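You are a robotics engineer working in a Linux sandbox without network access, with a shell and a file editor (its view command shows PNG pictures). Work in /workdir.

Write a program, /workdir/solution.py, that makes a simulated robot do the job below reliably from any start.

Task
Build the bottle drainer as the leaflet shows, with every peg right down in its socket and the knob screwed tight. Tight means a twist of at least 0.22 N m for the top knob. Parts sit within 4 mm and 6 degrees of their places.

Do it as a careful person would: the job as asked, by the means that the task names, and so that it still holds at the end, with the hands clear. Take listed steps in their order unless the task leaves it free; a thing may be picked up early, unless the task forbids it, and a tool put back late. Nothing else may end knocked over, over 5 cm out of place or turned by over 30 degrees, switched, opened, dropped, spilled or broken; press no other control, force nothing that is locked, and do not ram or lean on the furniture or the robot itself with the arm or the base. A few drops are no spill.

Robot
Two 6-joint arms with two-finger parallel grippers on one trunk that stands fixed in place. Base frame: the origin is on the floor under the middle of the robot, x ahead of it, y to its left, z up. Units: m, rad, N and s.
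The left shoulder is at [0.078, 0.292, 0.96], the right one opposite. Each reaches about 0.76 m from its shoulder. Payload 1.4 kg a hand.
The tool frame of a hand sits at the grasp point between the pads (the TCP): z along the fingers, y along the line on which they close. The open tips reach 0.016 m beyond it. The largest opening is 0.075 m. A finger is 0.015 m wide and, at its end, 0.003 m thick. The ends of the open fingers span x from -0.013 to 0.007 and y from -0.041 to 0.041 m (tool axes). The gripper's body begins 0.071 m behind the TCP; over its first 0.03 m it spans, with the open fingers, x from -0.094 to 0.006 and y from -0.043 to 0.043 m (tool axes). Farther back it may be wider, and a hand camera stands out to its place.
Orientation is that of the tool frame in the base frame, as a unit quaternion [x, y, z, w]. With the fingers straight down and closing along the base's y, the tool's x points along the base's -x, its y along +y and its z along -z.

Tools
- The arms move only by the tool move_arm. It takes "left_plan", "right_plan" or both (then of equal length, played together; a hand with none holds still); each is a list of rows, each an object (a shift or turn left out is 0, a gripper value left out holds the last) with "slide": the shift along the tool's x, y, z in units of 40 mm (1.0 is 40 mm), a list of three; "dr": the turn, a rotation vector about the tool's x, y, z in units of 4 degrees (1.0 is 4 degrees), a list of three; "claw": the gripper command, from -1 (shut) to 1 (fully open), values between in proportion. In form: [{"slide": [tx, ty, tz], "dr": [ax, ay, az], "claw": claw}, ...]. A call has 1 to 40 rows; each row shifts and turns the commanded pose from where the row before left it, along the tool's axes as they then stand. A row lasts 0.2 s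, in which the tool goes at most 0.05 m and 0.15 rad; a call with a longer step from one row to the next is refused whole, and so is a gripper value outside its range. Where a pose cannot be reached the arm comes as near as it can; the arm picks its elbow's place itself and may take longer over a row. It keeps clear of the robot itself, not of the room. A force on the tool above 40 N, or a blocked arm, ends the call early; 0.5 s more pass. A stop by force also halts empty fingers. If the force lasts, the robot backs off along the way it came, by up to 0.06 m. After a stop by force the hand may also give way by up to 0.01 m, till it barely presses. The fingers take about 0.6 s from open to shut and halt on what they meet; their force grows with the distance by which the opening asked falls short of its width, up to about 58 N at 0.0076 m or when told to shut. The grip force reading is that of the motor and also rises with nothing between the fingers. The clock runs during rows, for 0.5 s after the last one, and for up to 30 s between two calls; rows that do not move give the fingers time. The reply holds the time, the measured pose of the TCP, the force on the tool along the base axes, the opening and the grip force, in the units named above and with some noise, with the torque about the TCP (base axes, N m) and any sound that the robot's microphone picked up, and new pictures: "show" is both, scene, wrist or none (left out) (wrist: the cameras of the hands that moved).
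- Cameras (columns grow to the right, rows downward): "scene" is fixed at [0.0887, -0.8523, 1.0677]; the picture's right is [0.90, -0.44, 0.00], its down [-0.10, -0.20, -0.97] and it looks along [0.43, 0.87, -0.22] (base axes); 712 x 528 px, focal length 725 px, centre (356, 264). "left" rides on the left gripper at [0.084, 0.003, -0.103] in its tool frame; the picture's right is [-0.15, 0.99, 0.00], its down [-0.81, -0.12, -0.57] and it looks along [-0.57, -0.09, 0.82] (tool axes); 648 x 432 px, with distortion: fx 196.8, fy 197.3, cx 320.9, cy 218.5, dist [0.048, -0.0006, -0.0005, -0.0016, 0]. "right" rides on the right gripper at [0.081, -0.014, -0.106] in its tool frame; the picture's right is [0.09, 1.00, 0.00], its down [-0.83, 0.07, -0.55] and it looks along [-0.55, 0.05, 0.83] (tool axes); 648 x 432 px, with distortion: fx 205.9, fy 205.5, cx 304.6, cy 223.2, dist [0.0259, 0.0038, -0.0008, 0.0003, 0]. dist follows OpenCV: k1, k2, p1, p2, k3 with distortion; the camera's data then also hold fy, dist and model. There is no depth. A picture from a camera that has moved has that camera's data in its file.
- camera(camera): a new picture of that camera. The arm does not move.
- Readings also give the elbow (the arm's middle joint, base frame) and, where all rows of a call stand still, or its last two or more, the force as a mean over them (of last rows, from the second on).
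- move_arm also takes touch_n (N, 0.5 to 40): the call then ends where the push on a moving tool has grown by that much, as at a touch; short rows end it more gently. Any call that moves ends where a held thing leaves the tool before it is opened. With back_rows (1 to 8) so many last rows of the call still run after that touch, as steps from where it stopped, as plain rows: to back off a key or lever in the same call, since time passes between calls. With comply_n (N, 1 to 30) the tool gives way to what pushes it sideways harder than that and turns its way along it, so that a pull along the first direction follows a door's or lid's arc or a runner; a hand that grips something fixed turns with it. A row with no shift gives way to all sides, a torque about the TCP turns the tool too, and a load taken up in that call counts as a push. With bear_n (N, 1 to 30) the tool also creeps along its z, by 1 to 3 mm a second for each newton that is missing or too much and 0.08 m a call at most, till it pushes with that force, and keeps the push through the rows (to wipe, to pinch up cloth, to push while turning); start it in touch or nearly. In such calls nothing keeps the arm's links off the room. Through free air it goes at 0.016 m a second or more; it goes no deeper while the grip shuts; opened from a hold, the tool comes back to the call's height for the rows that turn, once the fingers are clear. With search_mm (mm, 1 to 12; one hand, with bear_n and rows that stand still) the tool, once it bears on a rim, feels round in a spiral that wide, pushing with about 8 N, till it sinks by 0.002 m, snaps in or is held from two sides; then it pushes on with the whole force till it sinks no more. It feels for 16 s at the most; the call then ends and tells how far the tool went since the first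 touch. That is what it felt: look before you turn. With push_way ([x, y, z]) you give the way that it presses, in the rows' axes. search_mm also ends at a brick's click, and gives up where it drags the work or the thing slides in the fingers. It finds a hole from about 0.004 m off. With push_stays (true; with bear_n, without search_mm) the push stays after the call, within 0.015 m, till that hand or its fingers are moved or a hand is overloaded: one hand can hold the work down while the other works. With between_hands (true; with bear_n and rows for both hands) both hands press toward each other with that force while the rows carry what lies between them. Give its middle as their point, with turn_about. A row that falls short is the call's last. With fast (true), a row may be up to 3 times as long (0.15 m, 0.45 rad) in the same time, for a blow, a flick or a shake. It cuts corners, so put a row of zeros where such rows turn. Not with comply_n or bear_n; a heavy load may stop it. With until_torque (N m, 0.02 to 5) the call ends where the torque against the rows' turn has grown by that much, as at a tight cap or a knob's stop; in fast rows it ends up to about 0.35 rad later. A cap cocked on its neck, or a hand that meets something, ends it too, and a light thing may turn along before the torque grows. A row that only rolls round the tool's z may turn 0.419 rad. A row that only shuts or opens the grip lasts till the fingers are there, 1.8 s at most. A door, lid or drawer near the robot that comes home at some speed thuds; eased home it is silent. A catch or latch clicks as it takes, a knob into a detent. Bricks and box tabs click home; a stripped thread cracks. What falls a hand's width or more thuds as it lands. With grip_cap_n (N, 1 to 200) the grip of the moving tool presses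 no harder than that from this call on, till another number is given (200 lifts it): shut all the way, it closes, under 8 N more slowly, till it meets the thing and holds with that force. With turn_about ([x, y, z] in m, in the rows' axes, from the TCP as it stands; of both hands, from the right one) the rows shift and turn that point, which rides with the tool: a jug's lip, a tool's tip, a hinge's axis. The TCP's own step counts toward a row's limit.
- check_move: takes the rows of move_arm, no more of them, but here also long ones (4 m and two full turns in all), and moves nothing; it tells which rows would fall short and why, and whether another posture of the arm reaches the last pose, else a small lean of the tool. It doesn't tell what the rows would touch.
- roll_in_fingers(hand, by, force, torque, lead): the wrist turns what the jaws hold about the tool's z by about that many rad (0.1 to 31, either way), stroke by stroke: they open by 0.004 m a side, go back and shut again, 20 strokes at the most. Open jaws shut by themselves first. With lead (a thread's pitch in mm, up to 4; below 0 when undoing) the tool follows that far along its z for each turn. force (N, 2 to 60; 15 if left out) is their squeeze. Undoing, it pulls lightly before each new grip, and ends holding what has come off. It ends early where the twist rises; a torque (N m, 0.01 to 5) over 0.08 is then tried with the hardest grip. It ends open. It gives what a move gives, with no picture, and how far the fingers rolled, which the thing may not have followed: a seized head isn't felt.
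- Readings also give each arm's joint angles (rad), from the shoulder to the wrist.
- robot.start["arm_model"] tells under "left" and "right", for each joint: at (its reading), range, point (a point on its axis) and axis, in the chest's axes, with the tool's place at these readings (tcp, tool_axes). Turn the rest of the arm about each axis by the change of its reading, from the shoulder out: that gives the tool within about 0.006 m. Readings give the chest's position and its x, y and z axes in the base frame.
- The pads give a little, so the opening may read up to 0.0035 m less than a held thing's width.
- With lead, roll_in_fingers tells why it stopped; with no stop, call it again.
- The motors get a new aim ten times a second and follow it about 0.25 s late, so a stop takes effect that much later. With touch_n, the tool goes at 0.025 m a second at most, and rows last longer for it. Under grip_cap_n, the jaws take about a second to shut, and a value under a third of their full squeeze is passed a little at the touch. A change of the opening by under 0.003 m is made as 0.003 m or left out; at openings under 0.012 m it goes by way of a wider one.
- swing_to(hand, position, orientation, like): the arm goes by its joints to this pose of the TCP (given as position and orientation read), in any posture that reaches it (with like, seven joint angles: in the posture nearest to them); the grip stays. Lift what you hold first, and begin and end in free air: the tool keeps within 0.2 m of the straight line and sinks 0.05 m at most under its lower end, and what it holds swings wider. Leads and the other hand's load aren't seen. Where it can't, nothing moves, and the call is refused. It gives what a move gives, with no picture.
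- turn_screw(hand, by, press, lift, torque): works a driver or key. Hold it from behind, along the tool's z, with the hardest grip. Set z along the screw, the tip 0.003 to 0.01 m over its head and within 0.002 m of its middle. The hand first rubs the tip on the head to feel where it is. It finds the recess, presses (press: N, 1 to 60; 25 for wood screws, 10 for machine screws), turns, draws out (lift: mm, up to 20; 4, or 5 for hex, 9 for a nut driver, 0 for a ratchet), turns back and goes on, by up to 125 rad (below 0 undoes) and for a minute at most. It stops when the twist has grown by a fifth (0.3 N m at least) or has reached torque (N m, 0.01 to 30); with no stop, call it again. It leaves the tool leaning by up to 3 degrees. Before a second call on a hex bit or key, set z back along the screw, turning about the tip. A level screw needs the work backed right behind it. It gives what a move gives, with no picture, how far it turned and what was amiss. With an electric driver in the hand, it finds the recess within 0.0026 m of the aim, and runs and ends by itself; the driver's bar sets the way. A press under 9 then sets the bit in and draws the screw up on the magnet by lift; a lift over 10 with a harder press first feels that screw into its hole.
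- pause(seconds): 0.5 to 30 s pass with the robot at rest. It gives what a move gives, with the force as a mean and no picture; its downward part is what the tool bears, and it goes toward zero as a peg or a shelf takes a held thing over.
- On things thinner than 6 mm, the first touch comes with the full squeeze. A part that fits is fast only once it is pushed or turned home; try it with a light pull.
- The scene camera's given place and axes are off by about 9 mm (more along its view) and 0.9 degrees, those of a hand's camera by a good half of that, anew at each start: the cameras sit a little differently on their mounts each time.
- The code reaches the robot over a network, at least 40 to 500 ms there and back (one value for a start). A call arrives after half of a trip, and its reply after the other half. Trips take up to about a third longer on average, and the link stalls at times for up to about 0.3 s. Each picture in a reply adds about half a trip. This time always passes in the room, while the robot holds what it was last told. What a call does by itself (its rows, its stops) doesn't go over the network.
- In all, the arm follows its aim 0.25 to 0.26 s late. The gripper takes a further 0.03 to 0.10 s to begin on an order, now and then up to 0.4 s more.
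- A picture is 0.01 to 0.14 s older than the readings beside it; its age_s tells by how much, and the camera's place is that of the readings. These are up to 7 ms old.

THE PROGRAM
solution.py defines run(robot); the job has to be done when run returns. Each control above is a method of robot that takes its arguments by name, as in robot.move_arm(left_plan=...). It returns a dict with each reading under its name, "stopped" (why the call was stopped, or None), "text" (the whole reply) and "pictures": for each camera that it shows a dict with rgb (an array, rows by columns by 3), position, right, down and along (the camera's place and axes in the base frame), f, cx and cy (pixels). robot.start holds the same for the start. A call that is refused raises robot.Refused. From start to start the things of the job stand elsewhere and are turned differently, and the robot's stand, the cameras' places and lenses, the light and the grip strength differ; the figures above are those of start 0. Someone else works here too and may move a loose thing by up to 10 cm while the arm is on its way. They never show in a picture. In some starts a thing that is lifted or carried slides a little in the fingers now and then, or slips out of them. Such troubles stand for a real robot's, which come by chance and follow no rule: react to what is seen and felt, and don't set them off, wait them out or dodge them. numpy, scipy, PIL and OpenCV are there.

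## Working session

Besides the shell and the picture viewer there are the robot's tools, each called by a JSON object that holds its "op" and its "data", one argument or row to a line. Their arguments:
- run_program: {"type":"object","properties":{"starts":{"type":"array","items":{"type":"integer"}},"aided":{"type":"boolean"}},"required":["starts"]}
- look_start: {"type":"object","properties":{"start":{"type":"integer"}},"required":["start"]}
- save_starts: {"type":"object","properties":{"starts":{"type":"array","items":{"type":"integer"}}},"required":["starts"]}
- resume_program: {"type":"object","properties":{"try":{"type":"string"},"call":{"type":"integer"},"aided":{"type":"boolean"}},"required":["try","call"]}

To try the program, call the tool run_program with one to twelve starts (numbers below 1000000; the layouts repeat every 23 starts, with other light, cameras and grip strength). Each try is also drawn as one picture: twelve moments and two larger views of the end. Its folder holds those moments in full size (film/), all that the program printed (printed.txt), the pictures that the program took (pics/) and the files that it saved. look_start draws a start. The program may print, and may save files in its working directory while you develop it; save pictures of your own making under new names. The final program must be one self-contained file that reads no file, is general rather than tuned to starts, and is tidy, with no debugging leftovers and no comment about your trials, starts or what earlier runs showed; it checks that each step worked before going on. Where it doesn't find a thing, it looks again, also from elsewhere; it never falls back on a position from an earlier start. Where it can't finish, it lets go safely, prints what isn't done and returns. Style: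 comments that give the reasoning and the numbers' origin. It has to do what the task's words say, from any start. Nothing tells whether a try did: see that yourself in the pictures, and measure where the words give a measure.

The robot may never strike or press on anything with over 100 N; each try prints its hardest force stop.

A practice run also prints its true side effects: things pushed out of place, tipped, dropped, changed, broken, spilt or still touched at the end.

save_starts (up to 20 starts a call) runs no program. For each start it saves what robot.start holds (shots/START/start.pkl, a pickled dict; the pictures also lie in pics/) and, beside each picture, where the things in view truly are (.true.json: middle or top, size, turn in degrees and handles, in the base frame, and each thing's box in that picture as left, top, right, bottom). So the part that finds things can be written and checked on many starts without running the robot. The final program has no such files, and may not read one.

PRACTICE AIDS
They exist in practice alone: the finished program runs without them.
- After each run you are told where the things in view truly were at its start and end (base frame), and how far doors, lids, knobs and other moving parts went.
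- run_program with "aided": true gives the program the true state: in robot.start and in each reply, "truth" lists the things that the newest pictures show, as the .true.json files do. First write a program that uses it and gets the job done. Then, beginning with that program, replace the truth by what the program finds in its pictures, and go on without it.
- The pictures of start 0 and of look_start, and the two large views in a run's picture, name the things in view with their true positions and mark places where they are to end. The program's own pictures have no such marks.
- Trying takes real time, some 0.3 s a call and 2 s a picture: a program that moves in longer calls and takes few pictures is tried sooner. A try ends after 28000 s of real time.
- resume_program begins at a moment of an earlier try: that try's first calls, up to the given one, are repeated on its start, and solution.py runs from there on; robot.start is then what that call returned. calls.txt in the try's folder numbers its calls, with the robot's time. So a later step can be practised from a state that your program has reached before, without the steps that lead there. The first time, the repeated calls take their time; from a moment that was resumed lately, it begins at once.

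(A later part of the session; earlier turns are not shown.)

```bash
cd /workdir && cat src/55_bodies.py src/60_scene.py
```

```text
# ---------------------------------------------------------------- what the belief describes
# Each body has pose(), and motion(): how that pose depends on the belief, as seven rows (shift at
# the base's origin, turn, change of scale about that origin).

class Table:
    def __init__(self, belief):
        # First guesses only (a usual table, parts of nominal size); the pictures give both.
        self.belief, self.at, self.scale_at = belief, belief.add([0.025], 0.72), belief.add([0.05], 1.0)

    @property
    def height(self):
        return self.belief.x[self.at][0]

    @property
    def scale(self):
        return self.belief.x[self.scale_at][0]

    def pose(self):
        return shift(self.height * EZ)

    def motion(self):
        M = np.zeros((7, len(self.belief.x)))
        M[2, self.at] = 1
        return M


def spread(across, along, tilt, yaw):
    """Standard deviations of a pose: mm across and along z, degrees of tilt and about z."""
    return np.r_[mm(across, across, along), np.array([tilt, tilt, yaw]) * DEG]


class Thing:
    """A part that stands on the table, sits on another part or is held by a hand: its parent."""

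    halo = 0.5 * MM

    def __init__(self, table, name):
        self.table, self.belief, self.name, self.shape = table, table.belief, name, SHAPES[name]
        self.at, self.parent, self.local = self.belief.add(np.zeros(6)), None, np.eye(4)
        self.lost = False       # a picture has shown that it isn't where it is believed to be

    def put(self, parent, local, sigma, pivot=None):
        self.parent, self.local = parent, local
        self.belief.forget(self.at)
        self.loosen(sigma, pivot)

    def loosen(self, sigma, pivot=None):
        """Adds doubt, in the parent's axes; the turns are about the pivot, or about its own foot."""
        arm = np.zeros(3) if pivot is None else pivot - self.in_parent()[:3, 3]
        self.belief.loosen(self.at, adjoint(shift(arm)) * sigma)

    def face(self, yaw, sigma):
        """Sets its turn about the parent's z anew."""
        self.local = pose(rot(yaw * EZ), self.local[:3, 3])
        self.belief.forget(self.at.stop - 1)
        self.loosen(np.r_[np.zeros(5), sigma])

    def pass_to(self, parent):
        """Gives it a new parent where it is, keeping what is known of its pose."""
        T, before = self.pose(), self.motion()
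        self.parent, self.local = parent, rigid(inv(parent.pose()) @ T)
        self.belief.x[self.at] = 0
        after = self.motion()
        own, after[:, self.at] = after[:6, self.at].copy(), 0
        A, P = np.linalg.solve(own, (before - after)[:6]), self.belief.P
        P[self.at] = A @ P
        P[:, self.at] = P @ A.T

    @property
    def base(self):
        """The table or the hand that bears it in the end; None while it isn't found."""
        return self.parent.base if isinstance(self.parent, Thing) else self.parent

    def rides_on(self, other):
        return self is other or isinstance(self.parent, Thing) and self.parent.rides_on(other)

    def in_parent(self):
        x = self.belief.x[self.at]
        return pose(rot(x[3:]) @ self.local[:3, :3], self.local[:3, 3] + x[:3])

    def pose(self):
        T = self.parent.pose() @ self.in_parent()
        return T if isinstance(self.parent, Thing) else T @ zoom(self.table.scale)

    def motion(self):
        M, foot = self.parent.motion(), self.pose()[:3, 3]
        M[:6, self.at] = adjoint(pose(rigid(self.parent.pose())[:3, :3], foot))
        if not isinstance(self.parent, Thing):
            M[:, self.table.scale_at.start] = np.r_[-foot, 0, 0, 0, 1] / self.table.scale
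        return M


class Hand:
    """Where a hand truly is: its motors' angles plus the errors that the pictures reveal.

    The sizes of these errors come from fitting this model to pictures taken in many postures.
    """

    FLEX = np.array([0, 0.86, 0.4, 5.5, 14, 0]) * 1e-3      # rad per N m of the arm's own weight
    PLAY = np.array([2.4, 0.7, 0.2, 0.3, 0.7, 0.8]) * 1e-3  # rad that a link trails its motor
    WOBBLE = np.array([0.8, 1.0, 1.0, 1.8, 1.8, 1.8]) * 1e-3    # what is left, changing with the posture
    STRAY = np.r_[mm(6, 6, 6), 0.006, 0.012, 0.025]     # and what is left when the arm is stretched out
    halo = 1.5 * MM

    def __init__(self, belief, side):
        self.belief, self.side = belief, side
        self.offsets = belief.add([0.005, 0.008, 0.009, 0.045, 0.022, 0.04])
        self.footing = belief.add([0.002, 0.003, 0.002, 0.004, 0.007, 0], [0, 0, 0, 0, -0.02, 0])
        # The readings are set up so that the TCP, not the wrist, is about right with the hand pointing down.
        joint, foot = self.offsets.start, self.footing.start
        for index, source, lever in ((foot, 2, 0.24), (foot, 3, 0.24), (foot + 2, 3, -0.044), (joint, 4, 0.33)):
            belief.tie(index, joint + source, lever)
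        self.wobble, self.stray = belief.add(self.WOBBLE), belief.add(self.STRAY)
        self.motors, self.drive, self.gap = np.zeros(6), np.zeros(6), OPEN
        self.sag, self.known = np.zeros(6), (None, None)

    def moved(self, motors, drive, torques=0.0):
        """Takes new motor angles, the way (-1 to 1) in which each leans on its link, and what it exerts."""
        keep = 0.97 * np.exp(-np.abs(motors - self.motors).sum() / 0.8)
        for at, sigma in ((self.wobble, self.WOBBLE), (self.stray, self.STRAY)):
            self.belief.forget(at, keep)
            self.belief.loosen(at, np.diag(sigma) * np.sqrt(1 - keep ** 2))
        self.motors, self.drive, self.sag = motors, drive, self.flex(motors, torques)

    def loosen(self):
        self.belief.loosen(self.wobble, np.diag(6 * self.WOBBLE))
        self.belief.loosen(self.stray, np.diag(2 * self.STRAY))

    def flex(self, q, torques):
        return self.FLEX * (weight_torques(self.side, frames(self.side, q)) - torques)

    @property
    def shape(self):
        return hand_shape(int(round(self.gap / MM)))

    @property
    def error(self):
        return self.belief.x[self.offsets] + self.belief.x[self.wobble]

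    @property
    def q(self):
        return self.motors + self.error + self.sag - self.PLAY * self.drive

    def stand(self, stretched):
        """How the arm's base seems to be displaced; most of its shift fades as the elbow straightens."""
        at, footing = shift(shoulder(self.side)), self.belief.x[self.footing]
        bent, straight = nudge(footing), nudge(footing * [0.25, 0.25, 0.25, 1, 1, 1] + self.belief.x[self.stray])
        return at @ (bent + np.multiply.outer(stretched, straight - bent)) @ inv(at)

    def frames(self, q=None):
        if q is not None:
            stand = self.stand(stretch(q - self.error))
            return [stand @ T for T in frames(self.side, q)]
        key = self.q.tobytes() + self.belief.x[self.footing.start:self.stray.stop].tobytes()
        if self.known[0] != key:
            self.known = key, self.frames(self.q)
        return self.known[1]

    def pose(self):
        return self.frames()[6]

    def solve(self, T):
        q = ik(self.side, inv(self.stand(0.3)) @ T)
        for _ in range(3):
            q = ik(self.side, inv(self.stand(stretch(q - self.error))) @ T)
        return q

    def leeway(self, q):
        return leeway(q - self.error - self.sag)

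    def motion(self):
        M = np.zeros((7, len(self.belief.x)))
        M[:6, self.offsets] = M[:6, self.wobble] = screws(self.side, self.frames())
        M[:6, self.footing] = adjoint(shift(shoulder(self.side)))
        M[:6, self.stray] = M[:6, self.footing] * stretch(self.motors)
        return M


class Limb:
    """A shape that rides on a link of an arm."""

    halo = 0.0

    def __init__(self, hand, link, shape):
        self.hand, self.link, self.shape, self.motion = hand, link, shape, hand.motion

    def pose(self):
        return self.hand.frames()[self.link]


class Camera:
    """A hand's camera; it sits some millimetres and tenths of a degree off its stated place."""

    def __init__(self, hand, picture):
        self.hand, self.at = hand, hand.belief.add([0.003, 0.003, 0.005, 0.005, 0.005, 0.005])
        axes = Rotation.from_matrix(np.array([picture[k] for k in ('right', 'down', 'along')]).T)
        self.mount = inv(fk(hand.side, hand.motors)) @ pose(axes.as_matrix(), picture['position'])
        # Its housing, and the bar that carries it from the gripper's motor.
        lens, root = self.mount[:3, 3], mm(-14, 0, -110)
        housing = lens - 12 * MM * self.mount[:3, 2]
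        self.shape = Shape()
        self.shape.box(housing - 18 * MM, housing + 18 * MM)
        self.shape.solid([p + mm(0, y, z) for p in (root, housing) for y in (-9, 9) for z in (-9, 9)])
        self.shape.beads(root, housing, 9 * MM)
        self.shape.beads(housing, housing, 24 * MM)

    def pose(self):
        return self.hand.pose() @ self.mount @ nudge(self.hand.belief.x[self.at])

    def motion(self):
        M = self.hand.motion()
        M[:6, self.at] = adjoint(self.pose())
        return M


# ---------------------------------------------------------------- finding and following things

WORK_REACH = 0.82       # no part farther than this from both shoulders can be taken
STANDING = spread(60, 0.15, 0.05, 12)       # on the table, anywhere near
IN_RACK = spread(0.3, 0.3, 0.5, 0)


def colour_masks(view, grey):
    """Which pixels have which material's colour, judged against the grey of the table.

    Taking ratios to the table removes the camera's colour cast and the strength of the light.
    """
    r, g, b = np.moveaxis(np.log((view.smooth + 10) / (grey + 10)), 2, 0)
    light, warm = (r + g + b) / 3, r - b
    plain = (np.abs(warm) < 0.3) & (np.abs(r - g) < 0.2) & (np.abs(b - g) < 0.25)
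    wood = (warm > 0.22) & (r - g > 0.03) & (r - g < 0.6) & (g - b > 0.1)
    return {'red hub': r - g > 0.65, 'green hub': (g - r > 0.22) & (g - b > 0.12),
            'dish': plain & (light > 0.35), 'knob': plain & (light < -0.45),
            'rack': wood & (light > -1.0), 'peg': wood & (light > -0.4), 'spacer': wood & (light > -0.5),
            'table': plain & (np.abs(warm) < 0.18) & (light > -0.7) & (light < 0.3)}


def templates(name):
    """The ways a thing may stand, each with points inside it and points on the table around it."""
    ring = Shape.ring(12)
    if name == 'dish':
        return [(np.eye(4), np.vstack([0.05 * ring, 0.095 * ring]) + 0.02 * EZ, 0.14 * ring + 0.02 * EZ)]
    if name == 'rack':
        top = np.array([mm(x, y, 28) for x in (0, -36, 36) for y in (0, -56, -28, 28, 56)])
        around = np.clip(ring * 0.12, mm(-62, -82, 0), mm(62, 82, 0)) + 0.014 * EZ
        return [(T, apply(T, top), apply(T, around)) for T in hinge(2, np.arange(0, 180, 15) * DEG)]
    core = SHAPES[name].balls[:, :3]
    if name in MOUTHS:
        return [(T, apply(T, core), 0.07 * ring + 0.02 * EZ) for T in hinge(2, np.arange(0, 60, 15) * DEG)]
    core = np.vstack([core, *(p + 0.009 * ring[::3] for p in core)])
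    return [(np.eye(4), core, 0.034 * ring + 0.015 * EZ)]


def enough(thing):
    """The share of its edges that a thing shows at the least; a hub's own faces differ little in shade."""
    return 0.34 if thing.name in MOUTHS else 0.47


class Scene:
    """The things of the job and where they are believed to be."""

    def __init__(self):
        self.belief = Belief()
        self.table = Table(self.belief)
        names = ['dish', 'green hub', 'red hub', 'spacer', 'knob'] + ['rack'] * 2 + ['peg'] * 12
        self.things = [Thing(self.table, name) for name in names]
        self.dish, self.green, self.red, self.spacer, self.knob = self.things[:5]
        self.racks, self.pegs = self.things[5:7], self.things[7:]
        for k, peg in enumerate(self.pegs):
            peg.put(self.racks[k // 6], RACK_HOLES[k % 6], IN_RACK)
        self.cameras, self.surveyed = [], False
        x, y = np.mgrid[0.17:0.88:0.006, -0.72:0.72:0.006].reshape(2, -1)
        self.cells = np.c_[x, y, 0 * x][np.hypot(x - 0.06, np.abs(y) - 0.3) < WORK_REACH]

    def known(self):
        return [t for t in self.things if t.base]

    def group(self, thing):
        return [t for t in self.things if t.rides_on(thing)]

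    def hiders(self, view):
        """All that can block a camera's view."""
        other = next(c for c in self.cameras if c is not view.camera)
        limbs = [Limb(other.hand, k, shape) for k, shape in [*LINKS.items(), (6, other.shape)]]
        return [view.camera.hand, other.hand, *limbs, *self.known()]

    def fit(self, view, things, span=35):
        return Fit(self.belief, view, things, self.hiders(view), span)

    def in_view(self, view, things):
        if not things:
            return []
        return [t for t, seen in zip(things, Outline(view, things, self.hiders(view)).seen) if seen > 3]

    def follow(self, view):
        """Corrects the belief by a picture, and notes in the view how well each thing shows in it.

        Gives the amount of edge that fits.
        """
        things, before = self.in_view(view, self.known()), self.belief.save()
        view.report = {}
        while things:
            fit = self.fit(view, things)
            view.report.update(zip(things, zip(fit.hits, fit.seen, fit.whole)))
            # What isn't where it should be must not pull the rest off.
            there = [t for t in things if self.support(view, t) > 0.3 and self.support(view, self.root(t)) > 0.33]
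            if len(there) == len(things) and fit.score > 0.4:
                return fit.hits.sum()
            self.belief.restore(before)
            things = there if len(there) < len(things) else []
        return 0.0

    def second_try(self, view, before, hits, loosen):
        """Fits a view again from an earlier belief with more doubt, and keeps that if it fits much better."""
        first, report = self.belief.save(), view.report
        self.belief.restore(before)
        loosen()
        if self.follow(view) < 1.08 * hits + 5:
            self.belief.restore(first)
            view.report = report
        log(1, '   second try', view.report is not report)

    @staticmethod
    def root(thing):
        return Scene.root(thing.parent) if isinstance(thing.parent, Thing) else thing

    def tally(self, view, thing):
        return np.sum([view.report.get(t, (0, 0, 0)) for t in self.group(thing)], axis=0)

    def support(self, view, thing):
        """The share of a thing's expected edges, and of those of what it bears, that the view has."""
        hits, seen, _ = self.tally(view, thing)
        return hits / max(seen, 4)

    def shows(self, view, thing, least=None):
        """True if the view shows the thing where it is believed to be, False if not, None if it can't tell."""
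        _, seen, whole = self.tally(view, thing)
        if seen < 12 or seen < min(0.4 * whole, 80):
            return None
        return bool(self.support(view, thing) > (least or enough(thing)))

    def update(self, view):
        """Follows the known things in a picture and searches it for those that are missing."""
        standing = [t for t in self.things if t.parent is self.table]
        for thing in standing:
            thing.loosen(spread(0.2, 0, 0, 0.1))       # so that an early error doesn't stay for good
        before, hits = self.belief.save(), self.follow(view)
        found, expected, _ = sum((self.tally(view, t) for t in standing), np.zeros(3))
        if found < 0.55 * expected:
            self.second_try(view, before, hits, view.camera.hand.loosen)
        for thing in standing:
            if self.shows(view, thing) is not None:
                thing.lost = not self.shows(view, thing, 0.3)
        self.search(view, [t for t in self.things if not t.parent
                           or t in standing and (t.lost or self.shows(view, t) is False)])

    def unexplained(self, view, skip):
        """Colour masks of the picture, and a mask of what no hand and no known thing covers."""
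        to_camera = inv(view.camera.pose())
        px = np.mgrid[0:view.size[0]:3, 0:view.size[1]:3].T + 1.0
        rays = np.dstack([(px - view.centre) / view.f, np.ones(px.shape[:2])])
        solids = merge(h.shape.placed(to_camera @ h.pose(), 3 * MM) for h in self.hiders(view) if h not in skip)
        free = ~hidden(2 * rays.reshape(-1, 3), solids).reshape(px.shape[:2])
        free = cv2.resize(free.astype(np.uint8), tuple(view.size), interpolation=cv2.INTER_NEAREST) & view.valid
        cells = self.cells[::7]
        cells = cells[(np.abs(cells[:, 0] - 0.55) < 0.22) & (np.abs(cells[:, 1]) < 0.55)]
        px = view.project(apply(to_camera @ self.table.pose(), cells))
        px = px[sample(free, px) > 0]
        grey = np.median(sample(view.smooth, px) if len(px) > 20 else view.smooth.reshape(-1, 3), axis=0)
        return colour_masks(view, grey), free

    def candidates(self, view, name, masks, free, ways):
        """The poses at which the colours suggest such a thing: a few at each of the likeliest places."""
        to_camera = inv(view.camera.pose()) @ self.table.pose()
        layers = (np.dstack([masks[name], masks['table'], free]) & free[..., None]).astype(np.float32)

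        def share(cells, points):
            return sample(layers, view.project(apply(to_camera, cells[:, None] + points))).mean(1).T

        scores = np.zeros((len(ways), len(self.cells)))
        for score, (_, core, around) in zip(scores, ways):
            i = share(self.cells, core[::len(core) // 4])[0] > 0.35
            (inner, _, shown), (outer, table, open_) = share(self.cells[i], core), share(self.cells[i], around)
            score[i] = inner / np.maximum(shown, 0.7) - outer / np.maximum(open_, 0.3) - (table < 0.15)
        for _ in range(4):
            near = norm(self.cells - self.cells[scores.max(0).argmax()]) < norm(ways[0][2]).min()
            local = scores * near
            for k in np.argsort(-local.max(1))[:6]:
                if local[k].max() > max(0.4, local.max() - 0.25):
                    yield local[k].max(), shift(self.cells[local[k].argmax()]) @ ways[k][0]
            scores[:, near] = 0

    def find(self, view, thing, masks, free):
        """Searches a picture for a thing by its colour, and accepts it if its outline fits there too."""
        group, before, was = self.group(thing), self.belief.save(), (thing.parent, thing.local)
        best = None
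        for colour, T in self.candidates(view, thing.name, masks, free, templates(thing.name)):
            thing.put(self.table, T, STANDING)
            fit = self.fit(view, group, span=12 if thing is self.dish else 8)
            merit = fit.score + 0.2 * colour
            shown = fit.seen.sum() > max(10, 0.65 * Outline(view, group, []).seen.sum(), 0.35 * fit.whole.sum())
            log(2, '   cand', thing.name, T[:2, 3], round(colour, 2), round(fit.score, 2), fit.seen.sum().round(), shown)
            if shown and fit.score > enough(thing) + 0.07 and (best is None or merit > best[0]):
                best = merit, T, self.belief.save(), fit
            self.belief.restore(before)
        thing.parent, thing.local = was
        if best:
            _, thing.local, after, fit = best
            thing.parent, thing.lost = self.table, False
            self.belief.restore(after)
            view.report.update(zip(group, zip(fit.hits, fit.seen, fit.whole)))
            log(1, '   found', thing.name, thing.pose()[:2, 3], round(fit.score, 2))
        return bool(best)

    def search(self, view, wanted):
        """Looks for these things in a picture, the large ones first."""
        wanted, masks = sorted(wanted, key=lambda t: list(SHAPES).index(t.name)), None
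        for thing in list(wanted):
            masks = masks or self.unexplained(view, [t for t in self.things if self.root(t) in wanted])
            if self.find(view, thing, *masks):
                wanted.remove(thing)
                masks = None
```

```bash
cd /workdir && cat src/70_arm.py src/75_space.py src/80_job.py
```

```text
# ---------------------------------------------------------------- driving an arm

class Trouble(Exception):
    """A step went otherwise than planned."""


def wrench(force, point, torque=(0, 0, 0)):
    """A force through a point, and a torque, as force and moment about the base's origin."""
    return np.r_[force, np.cross(point, force) + torque]


class Arm:
    """Leads a hand through true postures, making up for its errors, friction and softness.

    Each motor is a spring between its aim and its angle. So the aim has to lead by the friction,
    and by the give under any force that the hand is to exert; what it leads by beyond that tells
    the force that the hand meets.
    """

    # How far a moving motor trails its aim (rad), how much that grows for each N m of the arm's
    # weight, and how it scatters: all from the readings after many free moves.
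    FRICTION = np.array([4.3, 3.7, 9.4, 10.2, 8.4, 6.5]) * 1e-3
    BEARING = np.array([0, 0.3, 0, 0, 0, 0])
    SCATTER = np.array([1.2, 2.7, 2.2, 2.7, 2.7, 2.7]) * 1e-3
    ROW = 0.044, 0.14       # m and rad: a little under what move_arm allows in a row

    def __init__(self, robot, belief, name, side):
        self.robot, self.name, self.side, self.hand = robot, name, side, Hand(belief, side)
        # What the aim has to make up for: friction, a slow drift of the TCP, and the weight in the hand.
        self.trim = Belief()
        self.friction = self.trim.add(0.15 * self.FRICTION, self.FRICTION)
        self.drift, self.weight = self.trim.add(mm(0.4, 0.4, 0.4)), self.trim.add([0])
        self.aim, self.give, self.opening = self.motors(robot.start), np.zeros(6), OPEN
        self.read(robot.start)
        self.camera = Camera(self.hand, robot.start['pictures'][name])
        self.way_out = None     # the pose to which the hand can safely back off from a tight place

    def motors(self, reply):
        """The motors' angles; they come rounded to 0.1 degree, and the TCP's reading refines them."""
        q = np.delete(reply[f'{self.name}_joint angles'], 2)
        F = frames(self.side, q)
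        J = (adjoint(shift(-F[6][:3, 3])) @ screws(self.side, F))[:3]
        return q + J.T @ np.linalg.solve(J @ J.T + 0.02 * np.eye(3), reply[f'{self.name}_position'] - F[6][:3, 3])

    def leads(self, q):
        """Each motor's friction in a posture, and its lag for each unit of drift and of weight."""
        F = frames(self.side, q)
        J = adjoint(shift(-F[6][:3, 3])) @ screws(self.side, F)
        return np.c_[np.diag(1 + self.BEARING * np.abs(weight_torques(self.side, F))),
                     J.T @ inv(J @ J.T + 1e-4 * np.eye(6))[:, :3], J[2] / STIFFNESS]

    def read(self, reply):
        motors = self.motors(reply)
        self.trim.loosen(self.drift, 0.2 * MM * np.eye(3))
        give = self.give + self.leads(motors)[:, self.weight] @ self.trim.x[self.weight]
        self.hand.moved(motors, np.tanh((self.aim - motors) / 0.002), STIFFNESS * give)
        self.hand.gap = max(0.0, reply[f'{self.name}_finger_gap'])
        self.force, self.torque = (np.array(reply[f'{self.name}_ft_{k}']) for k in ('force', 'torque'))

    def bear(self, weight):
        """Takes up a load of about this weight, or none."""
        self.trim.forget(self.weight)
        self.trim.x[self.weight] = weight
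        self.trim.loosen(self.weight, 0.3 * weight * np.eye(1))

    def relax(self):
        """Sets the aim to where the arm is; after a stop this also makes the aim known again."""
        self.aim, self.give = np.clip(self.hand.motors, LOW + 0.01, HIGH - 0.01), np.zeros(6)
        T = fk(self.side, self.aim)
        try:
            self.read(self.robot.swing_to(hand=self.name, position=T[:3, 3].tolist(),
                                          orientation=Rotation.from_matrix(T[:3, :3]).as_quat().tolist(),
                                          like=np.insert(self.aim, 2, 0).tolist()))
        except self.robot.Refused as why:
            print(f'The {self.name} arm could not be set to its reading: {why}')

    def aims(self, path, wrenches):
        """The aims that take the hand through these postures while it exerts these wrenches."""
        at, ways, x = self.hand.q, None, self.trim.x
        for q, load in zip(path, np.broadcast_to(wrenches, (len(path), 6))):
            leads = self.leads(q)
            friction, drift, weight = (leads[:, k] @ x[k] for k in (self.friction, self.drift, self.weight))
            if ways is None:
                ways = np.clip((self.aim - self.hand.motors - self.give - drift - weight) / friction, -1, 1)
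            # A joint that hardly has to move keeps the lead that it has.
            at, ways = q, np.sign(q - at) + (ways - np.sign(q - at)) * np.exp(-np.abs(q - at) / 0.0015)
            self.give = load @ screws(self.side, frames(self.side, q)) / STIFFNESS
            ahead, motors = ways * friction + weight + self.give, q - self.hand.error
            motors += Hand.PLAY * np.tanh(ahead / 0.002) - self.hand.flex(motors, STIFFNESS * (weight + self.give))
            yield np.clip(motors + ahead + drift, LOW - [0, 0, 0.1, 0, 0, 0] + 0.008, HIGH - 0.008)

    def rows(self, start, end):
        """The rows of move_arm from one aim to the next."""
        for n in itertools.count(1):
            T = fk(self.side, np.linspace(start, end, n + 1))
            steps = [(D[:3, 3], rotvec(D)) for D in inv(T[:-1]) @ T[1:]]
            if np.all(norm(np.array(steps)) < self.ROW):
                return [{'slide': (p / 0.04).tolist(), 'dr': (r / (4 * DEG)).tolist()} for p, r in steps]

    def play(self, path, wrenches=np.zeros(6), opening=None, free=False):
        """Runs through true postures. A move in free air also shows how great the friction is now."""
        rows = []
        for aim in self.aims(path, wrenches):
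            rows += self.rows(self.aim, aim)
            self.aim = aim
        rows.append({'slide': [0, 0, 0]})
        if opening is not None:
            self.opening, rows[0]['claw'] = opening, float(2 * opening / OPEN - 1)
        for first in range(0, len(rows), 40):
            reply = self.robot.move_arm(**{f'{self.name}_plan': rows[first:first + 40]})
            self.read(reply)
            if reply['stopped'] or 'out of reach' in reply['text']:
                self.relax()
                raise Trouble(f'the {self.name} arm stopped short ({reply["stopped"] or "out of reach"})')
        if free:
            last = path[-1] - path[max(0, len(path) - 4)]
            self.learn(np.sign(last) * (np.abs(last) > 0.003))

    def learn(self, ways):
        """Updates the trim after a free move that ended going these ways; a joint at rest tells little."""
        leads = self.leads(self.hand.motors)
        resting = (ways == 0) * 0.7 * (leads[:, self.friction] @ self.FRICTION)
        jitter = 0.6 * MM * leads[:, self.drift]
        leads[:, self.friction] *= ways
        log(3, 'LAG', self.side, *self.hand.motors.round(3), *ways, *((self.aim - self.hand.motors) * 1e3).round(1), self.hand.gap, *(leads @ self.trim.x * 1e3).round(1), *(self.trim.x[6:9] * 1e3).round(1), self.trim.x[9].round(2))
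        self.trim.measure(leads, self.aim - self.hand.motors,
                          np.diag(self.SCATTER ** 2 + resting ** 2) + jitter @ jitter.T)

    def line(self, T, step):
        """The postures along the straight way to a pose, about this far apart."""
        start = self.hand.pose()
        move, spin = T[:3, 3] - start[:3, 3], rotvec(T @ inv(start))
        n = int(np.ceil((norm(move) + 0.1 * norm(spin)) / step + 1e-6))
        path = self.hand.solve(np.array([pose(rot(k * spin) @ start[:3, :3], start[:3, 3] + k * move)
                                         for k in np.arange(1, n + 1) / n]))
        if self.hand.leeway(path).min() < -0.03:
            raise Trouble(f"the way is beyond the {self.name} arm's reach")
        return path

    def slide(self, T, step=6 * MM, **how):
        self.play(self.line(T, step), **how)

    def jaws(self, opening):
        """Opens or shuts the fingers, with the arm bearing on nothing."""
        self.play([self.hand.q] * 3, opening=opening)

    def view(self):
        return View(self.robot.camera(camera=self.name)['pictures'][self.name], self.camera)


# ---------------------------------------------------------------- planning moves

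DOWN = turn(np.pi * EY)     # the hand pointing straight down, with its camera toward the robot


def slant(heading, pitch):
    """The hand turned to a heading, with its fingers raised forward from straight down by pitch."""
    return hinge(2, heading) @ hinge(1, -np.asarray(pitch)) @ DOWN


class Space:
    """The room that one arm has, with its fingers so far open and with what it holds."""

    MARGIN = 18 * MM        # on the way from one place to another
    LEEWAY = 0.05           # rad kept from the joints' limits

    def __init__(self, scene, arm, opening=None, ignore=(), alone=False):
        self.hand = arm.hand
        things = [t for t in scene.known() if t not in ignore]
        other = next(c for c in scene.cameras if c is not arm.camera)
        limbs = [Limb(other.hand, k, s) for k, s in [*LINKS.items(), (6, other.shape), (6, other.hand.shape)]]
        self.solids = merge([BODY, *(limb.shape.placed(limb.pose(), 15 * MM) for limb in limbs if not alone),
                             *(t.shape.placed(t.pose()) for t in things if t.base is not arm.hand)])
        gap = max(arm.hand.gap, arm.opening) if opening is None else opening
        held = [carry(inv(arm.hand.pose()) @ t.pose(), t.shape.balls) for t in things if t.base is arm.hand]
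        self.balls = np.vstack([hand_shape(int(round(gap / MM))).balls, arm.camera.shape.balls, *held])
        # Until the table has been surveyed, the arm stays above the height of the post.
        self.floor = scene.table.height + (0 if scene.surveyed else 0.245)

    def spheres(self, q):
        F = self.hand.frames(q)
        return np.concatenate([carry(F[6], self.balls), *(carry(F[k], s.balls) for k, s in LINKS.items())], axis=-2)

    def clearance(self, q):
        B = self.spheres(q)
        return np.minimum(gaps(B, self.solids, 0.03), B[..., 2] - B[..., 3] - self.floor).min(-1)

    def cost(self, poses, least=4 * MM):
        """Rates rows of poses that belong together: the nearer a limit or a thing the worse, inf if barred."""
        q = self.hand.solve(poses)
        room = self.hand.leeway(q).min(-1)
        ok = room > self.LEEWAY
        clear, cost = self.clearance(q[ok]).min(-1, initial=1), np.full(room.shape, np.inf)
        twisted = norm(q[ok][:, 0, 4:] - [np.pi / 2, 0]) ** 2
        cost[ok] = np.where(clear > least, 0.25 * twisted + 2 * np.exp(-room[ok] / 0.1) + 6 * stretch(q[ok]).max(-1, initial=0)
                            + 3 * np.exp(-np.maximum(clear, 0) / 0.006), np.inf)
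        return cost

    def route(self, goal):
        """Postures along a clear way to a posture: the shortest through a net of raised stopovers."""
        start, rng = self.hand.q, np.random.default_rng(0)
        ends = np.array([start, goal])
        at_ends = self.clearance(ends)
        # Beyond the work stand the leaflet, bottles and a wall: no stopover lies farther out than need be.
        farthest = max(0.56, norm(self.spheres(ends)[..., :2] - shoulder(self.hand.side)[:2]).max() + 0.02)

        def between(a, b, step):
            return np.linspace(a, b, 2 + int(norm((b - a) * LEVER) / step))[1:]

        def clear(q):
            # Near either end there is only as much room as that end leaves.
            need = (at_ends - 2 * MM + 0.15 * norm((q[:, None] - ends) * LEVER)).min(1)
            return self.clearance(q) > np.minimum(need, self.MARGIN)

        for count, scatter in ((0, 0), (60, 0.12), (200, 0.35)):
            stops = start + np.clip(rng.uniform(-0.2, 1.2, (count, 1)), 0, 1) * (goal - start)
            stops += rng.uniform(0, 3 * scatter, (count, 2)) @ [[0, -1, 0, 0.5, 0, 0], [0, -0.3, -1, 0.8, 0, 0]]
            stops += rng.normal(0, scatter, (count, 6)) * [0.6, 0.3, 0.3, 1, 1, 1]
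            stops = stops[self.hand.leeway(stops) > self.LEEWAY]
            out = norm(self.spheres(stops)[..., :2] - shoulder(self.hand.side)[:2]).max(1, initial=0)
            nodes = np.vstack([ends, stops[clear(stops) & (out < farthest)]])
            length, passed = norm((nodes[:, None] - nodes) * LEVER) + 0.03, set()
            for _ in range(150):
                total, towards = dijkstra(length, indices=1, return_predecessors=True)
                if np.isinf(total[0]):
                    break
                legs = [(0, towards[0])]
                while legs[-1][1] != 1:
                    legs.append((legs[-1][1], towards[legs[-1][1]]))
                for a, b in legs:
                    if (a, b) not in passed and not clear(between(nodes[a], nodes[b], 0.01)).all():
                        length[a, b] = length[b, a] = np.inf
                        break
                    passed.add((a, b))
                else:
                    path = np.vstack([start, *(between(nodes[a], nodes[b], 0.035) for a, b in legs)])
                    return np.vstack([path[1:-1], path[-1] + 0.3 * (path[-2] - path[-1]), goal])
        raise Trouble('there is no clear way for the arm')

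    def viewpoint(self, camera, point, distance, pitch, aside=0.0):
        """A posture from which the camera sees a point, as near to the view asked for as can be."""
        to_point = point - shoulder(self.hand.side)
        turned, tilted, farther, skewed = np.array(list(itertools.product(
            np.arange(-60, 61, 20) * DEG, np.arange(-30, 46, 15) * DEG, (1, 1.25, 1.6, 2.1), (-0.5, 0, 0.5)))).T
        T = slant(np.arctan2(to_point[1], to_point[0]) + aside + turned, pitch + tilted)
        # The part of the picture that the fingers leave free lies a little off the tool's z.
        sight = distance * farther[:, None] * unit([-0.22, 0, 0.97] + skewed[:, None] * EY)
        T[:, :3, 3] = point - (T[:, :3, :3] @ (camera.mount[:3, 3] + sight)[..., None])[..., 0]
        cost = self.cost(T[:, None], self.MARGIN) + 2 * turned ** 2 + 3 * tilted ** 2 + 3 * np.log(farther) + skewed ** 2
        planes, bounds = self.solids
        for k in np.argsort(cost)[:np.isfinite(cost).sum()]:
            eye = apply(T[k], camera.mount[:3, 3])
            short = (point - eye) * (1 - 0.06 / norm(point - eye))
            if not hidden(short[None], (planes @ shift(eye), bounds - [*eye, 0]))[0]:
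                return self.hand.solve(T[k])
        raise Trouble('there is no place to look from')


# ---------------------------------------------------------------- looking about

class Crew:
    """Both arms and what their cameras have shown."""

    # Views that together cover an arm's half of the table: x, y, the hand's pitch and its turn aside.
    SURVEY = (0.42, 0.42, 10, 0), (0.62, 0.46, 20, -30), (0.68, 0.2, 50, 25), (0.6, 0.04, 20, 0), (0.42, 0.12, 15, -25)

    def __init__(self, robot):
        self.scene = Scene()
        self.table, self.dish = self.scene.table, self.scene.dish
        self.arms = [Arm(robot, self.scene.belief, name, side) for name, side in (('left', -1), ('right', 1))]
        self.scene.cameras = [arm.camera for arm in self.arms]

    def other(self, arm):
        return self.arms[arm is self.arms[0]]

    def nearest(self, point):
        return sorted(self.arms, key=lambda arm: norm(point - shoulder(arm.side)))

    @staticmethod
    def rest(arm):
        """The posture in which an arm waits: drawn in, high, and turned away from the work."""
        return arm.hand.solve(shift((0.27, -0.47 * arm.side, 1.03)) @ slant(-0.7 * arm.side, 25 * DEG))

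    def park(self, arm):
        if norm((self.rest(arm) - arm.hand.q) * LEVER) > 0.04:
            arm.play(Space(self.scene, arm).route(self.rest(arm)), free=True)

    def go(self, arm, q, opening=None):
        space = Space(self.scene, arm, None if opening is None else max(opening, arm.opening))
        arm.play(space.route(q), opening=opening, free=True)

    @staticmethod
    def back_off(arm):
        if arm.way_out is not None:
            T, arm.way_out = arm.way_out, None
            arm.slide(T, free=True)

    def look(self, arm):
        view = arm.view()
        T0 = arm.hand.pose()  # dev
        self.scene.update(view)
        trace(self, arm, view, T0)
        return view

    def look_at(self, arm, point, distance, pitch, aside=0.0):
        self.park(self.other(arm))
        self.go(arm, Space(self.scene, arm).viewpoint(arm.camera, np.array(point), distance, pitch, aside))
        return self.look(arm)

    def wake(self):
        """Lifts both hands above the post's height."""
        for arm in self.arms:
            arm.relax()
            x, y, z = arm.hand.pose()[:3, 3]
            heading = arm.side * arm.hand.q[0]
            up = arm.hand.solve(shift((x, y, max(z, 1.02))) @ slant(heading, np.arange(10, 70, 10) * DEG))
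            arm.play(np.linspace(arm.hand.q, up[np.argmax(arm.hand.leeway(up) > 0.1)], 7), opening=OPEN)

    def survey(self):
        """Looks over the whole table from above. This also measures the errors of arms and cameras."""
        scene, fingers, taken = self.scene, finger_outline(OPEN), []
        prior = scene.belief.P.copy()
        for arm in self.arms:
            self.park(self.other(arm))
            for x, y, pitch, aside in self.SURVEY:
                point = np.array([x, -arm.side * y, self.table.height])
                self.go(arm, Space(scene, arm).viewpoint(arm.camera, point, 0.36, pitch * DEG, arm.side * aside * DEG))
                view = arm.view()
                T0 = arm.hand.pose()  # dev
                Fit(scene.belief, view, [Limb(arm.hand, 6, fingers)], [])
                scene.update(view)
                trace(self, arm, view, T0)
                taken.append((arm, view, [(a.hand.motors, a.hand.drive) for a in self.arms]))
        # The first pictures were fitted from poor guesses; go through them all again from the good one.
        scene.belief.P = prior
        for thing in scene.things:
            if thing.parent is self.table:
                thing.loosen(STANDING)
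        for arm, view, postures in taken:
            for a, posture in zip(self.arms, postures):
                a.hand.moved(*posture)
            T0 = arm.hand.pose()  # dev
            fit = Fit(scene.belief, view, [Limb(arm.hand, 6, fingers)], [])
            log(2, '   fingers', round(fit.score, 2), (scene.belief.x[arm.camera.at] * 1e3).round(1))
            scene.update(view)
            trace(self, arm, view, T0)
        scene.surveyed = all(t.parent for t in [self.dish, *scene.racks])

    def find_key(self):
        """Finds which way the post's hexagon faces, from its edges in a close view."""
        point = apply(self.dish.pose(), 0.13 * EZ)
        view = self.look_at(self.nearest(point)[0], point, 0.14, 45 * DEG)
        if not self.scene.shows(view, self.dish):
            raise Trouble('the dish is not where it was')
        belief, self.dish.shape, trials = self.scene.belief, KEYED_DISH, []
        before = belief.save()
        for yaw in np.arange(0, 60, 10) * DEG:
            self.dish.face(yaw, 10 * DEG)
            fit = self.scene.fit(view, [self.dish], span=0)
            trials.append((fit.hits.sum() - 0.3 * fit.seen.sum(), self.dish.local, belief.save()))
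            log(1, '   key', round(trials[-1][0]), round(rotvec(self.dish.in_parent())[2] / DEG % 60, 1))
            belief.restore(before)
        _, self.dish.local, after = max(trials, key=lambda t: t[0])
        belief.restore(after)
```

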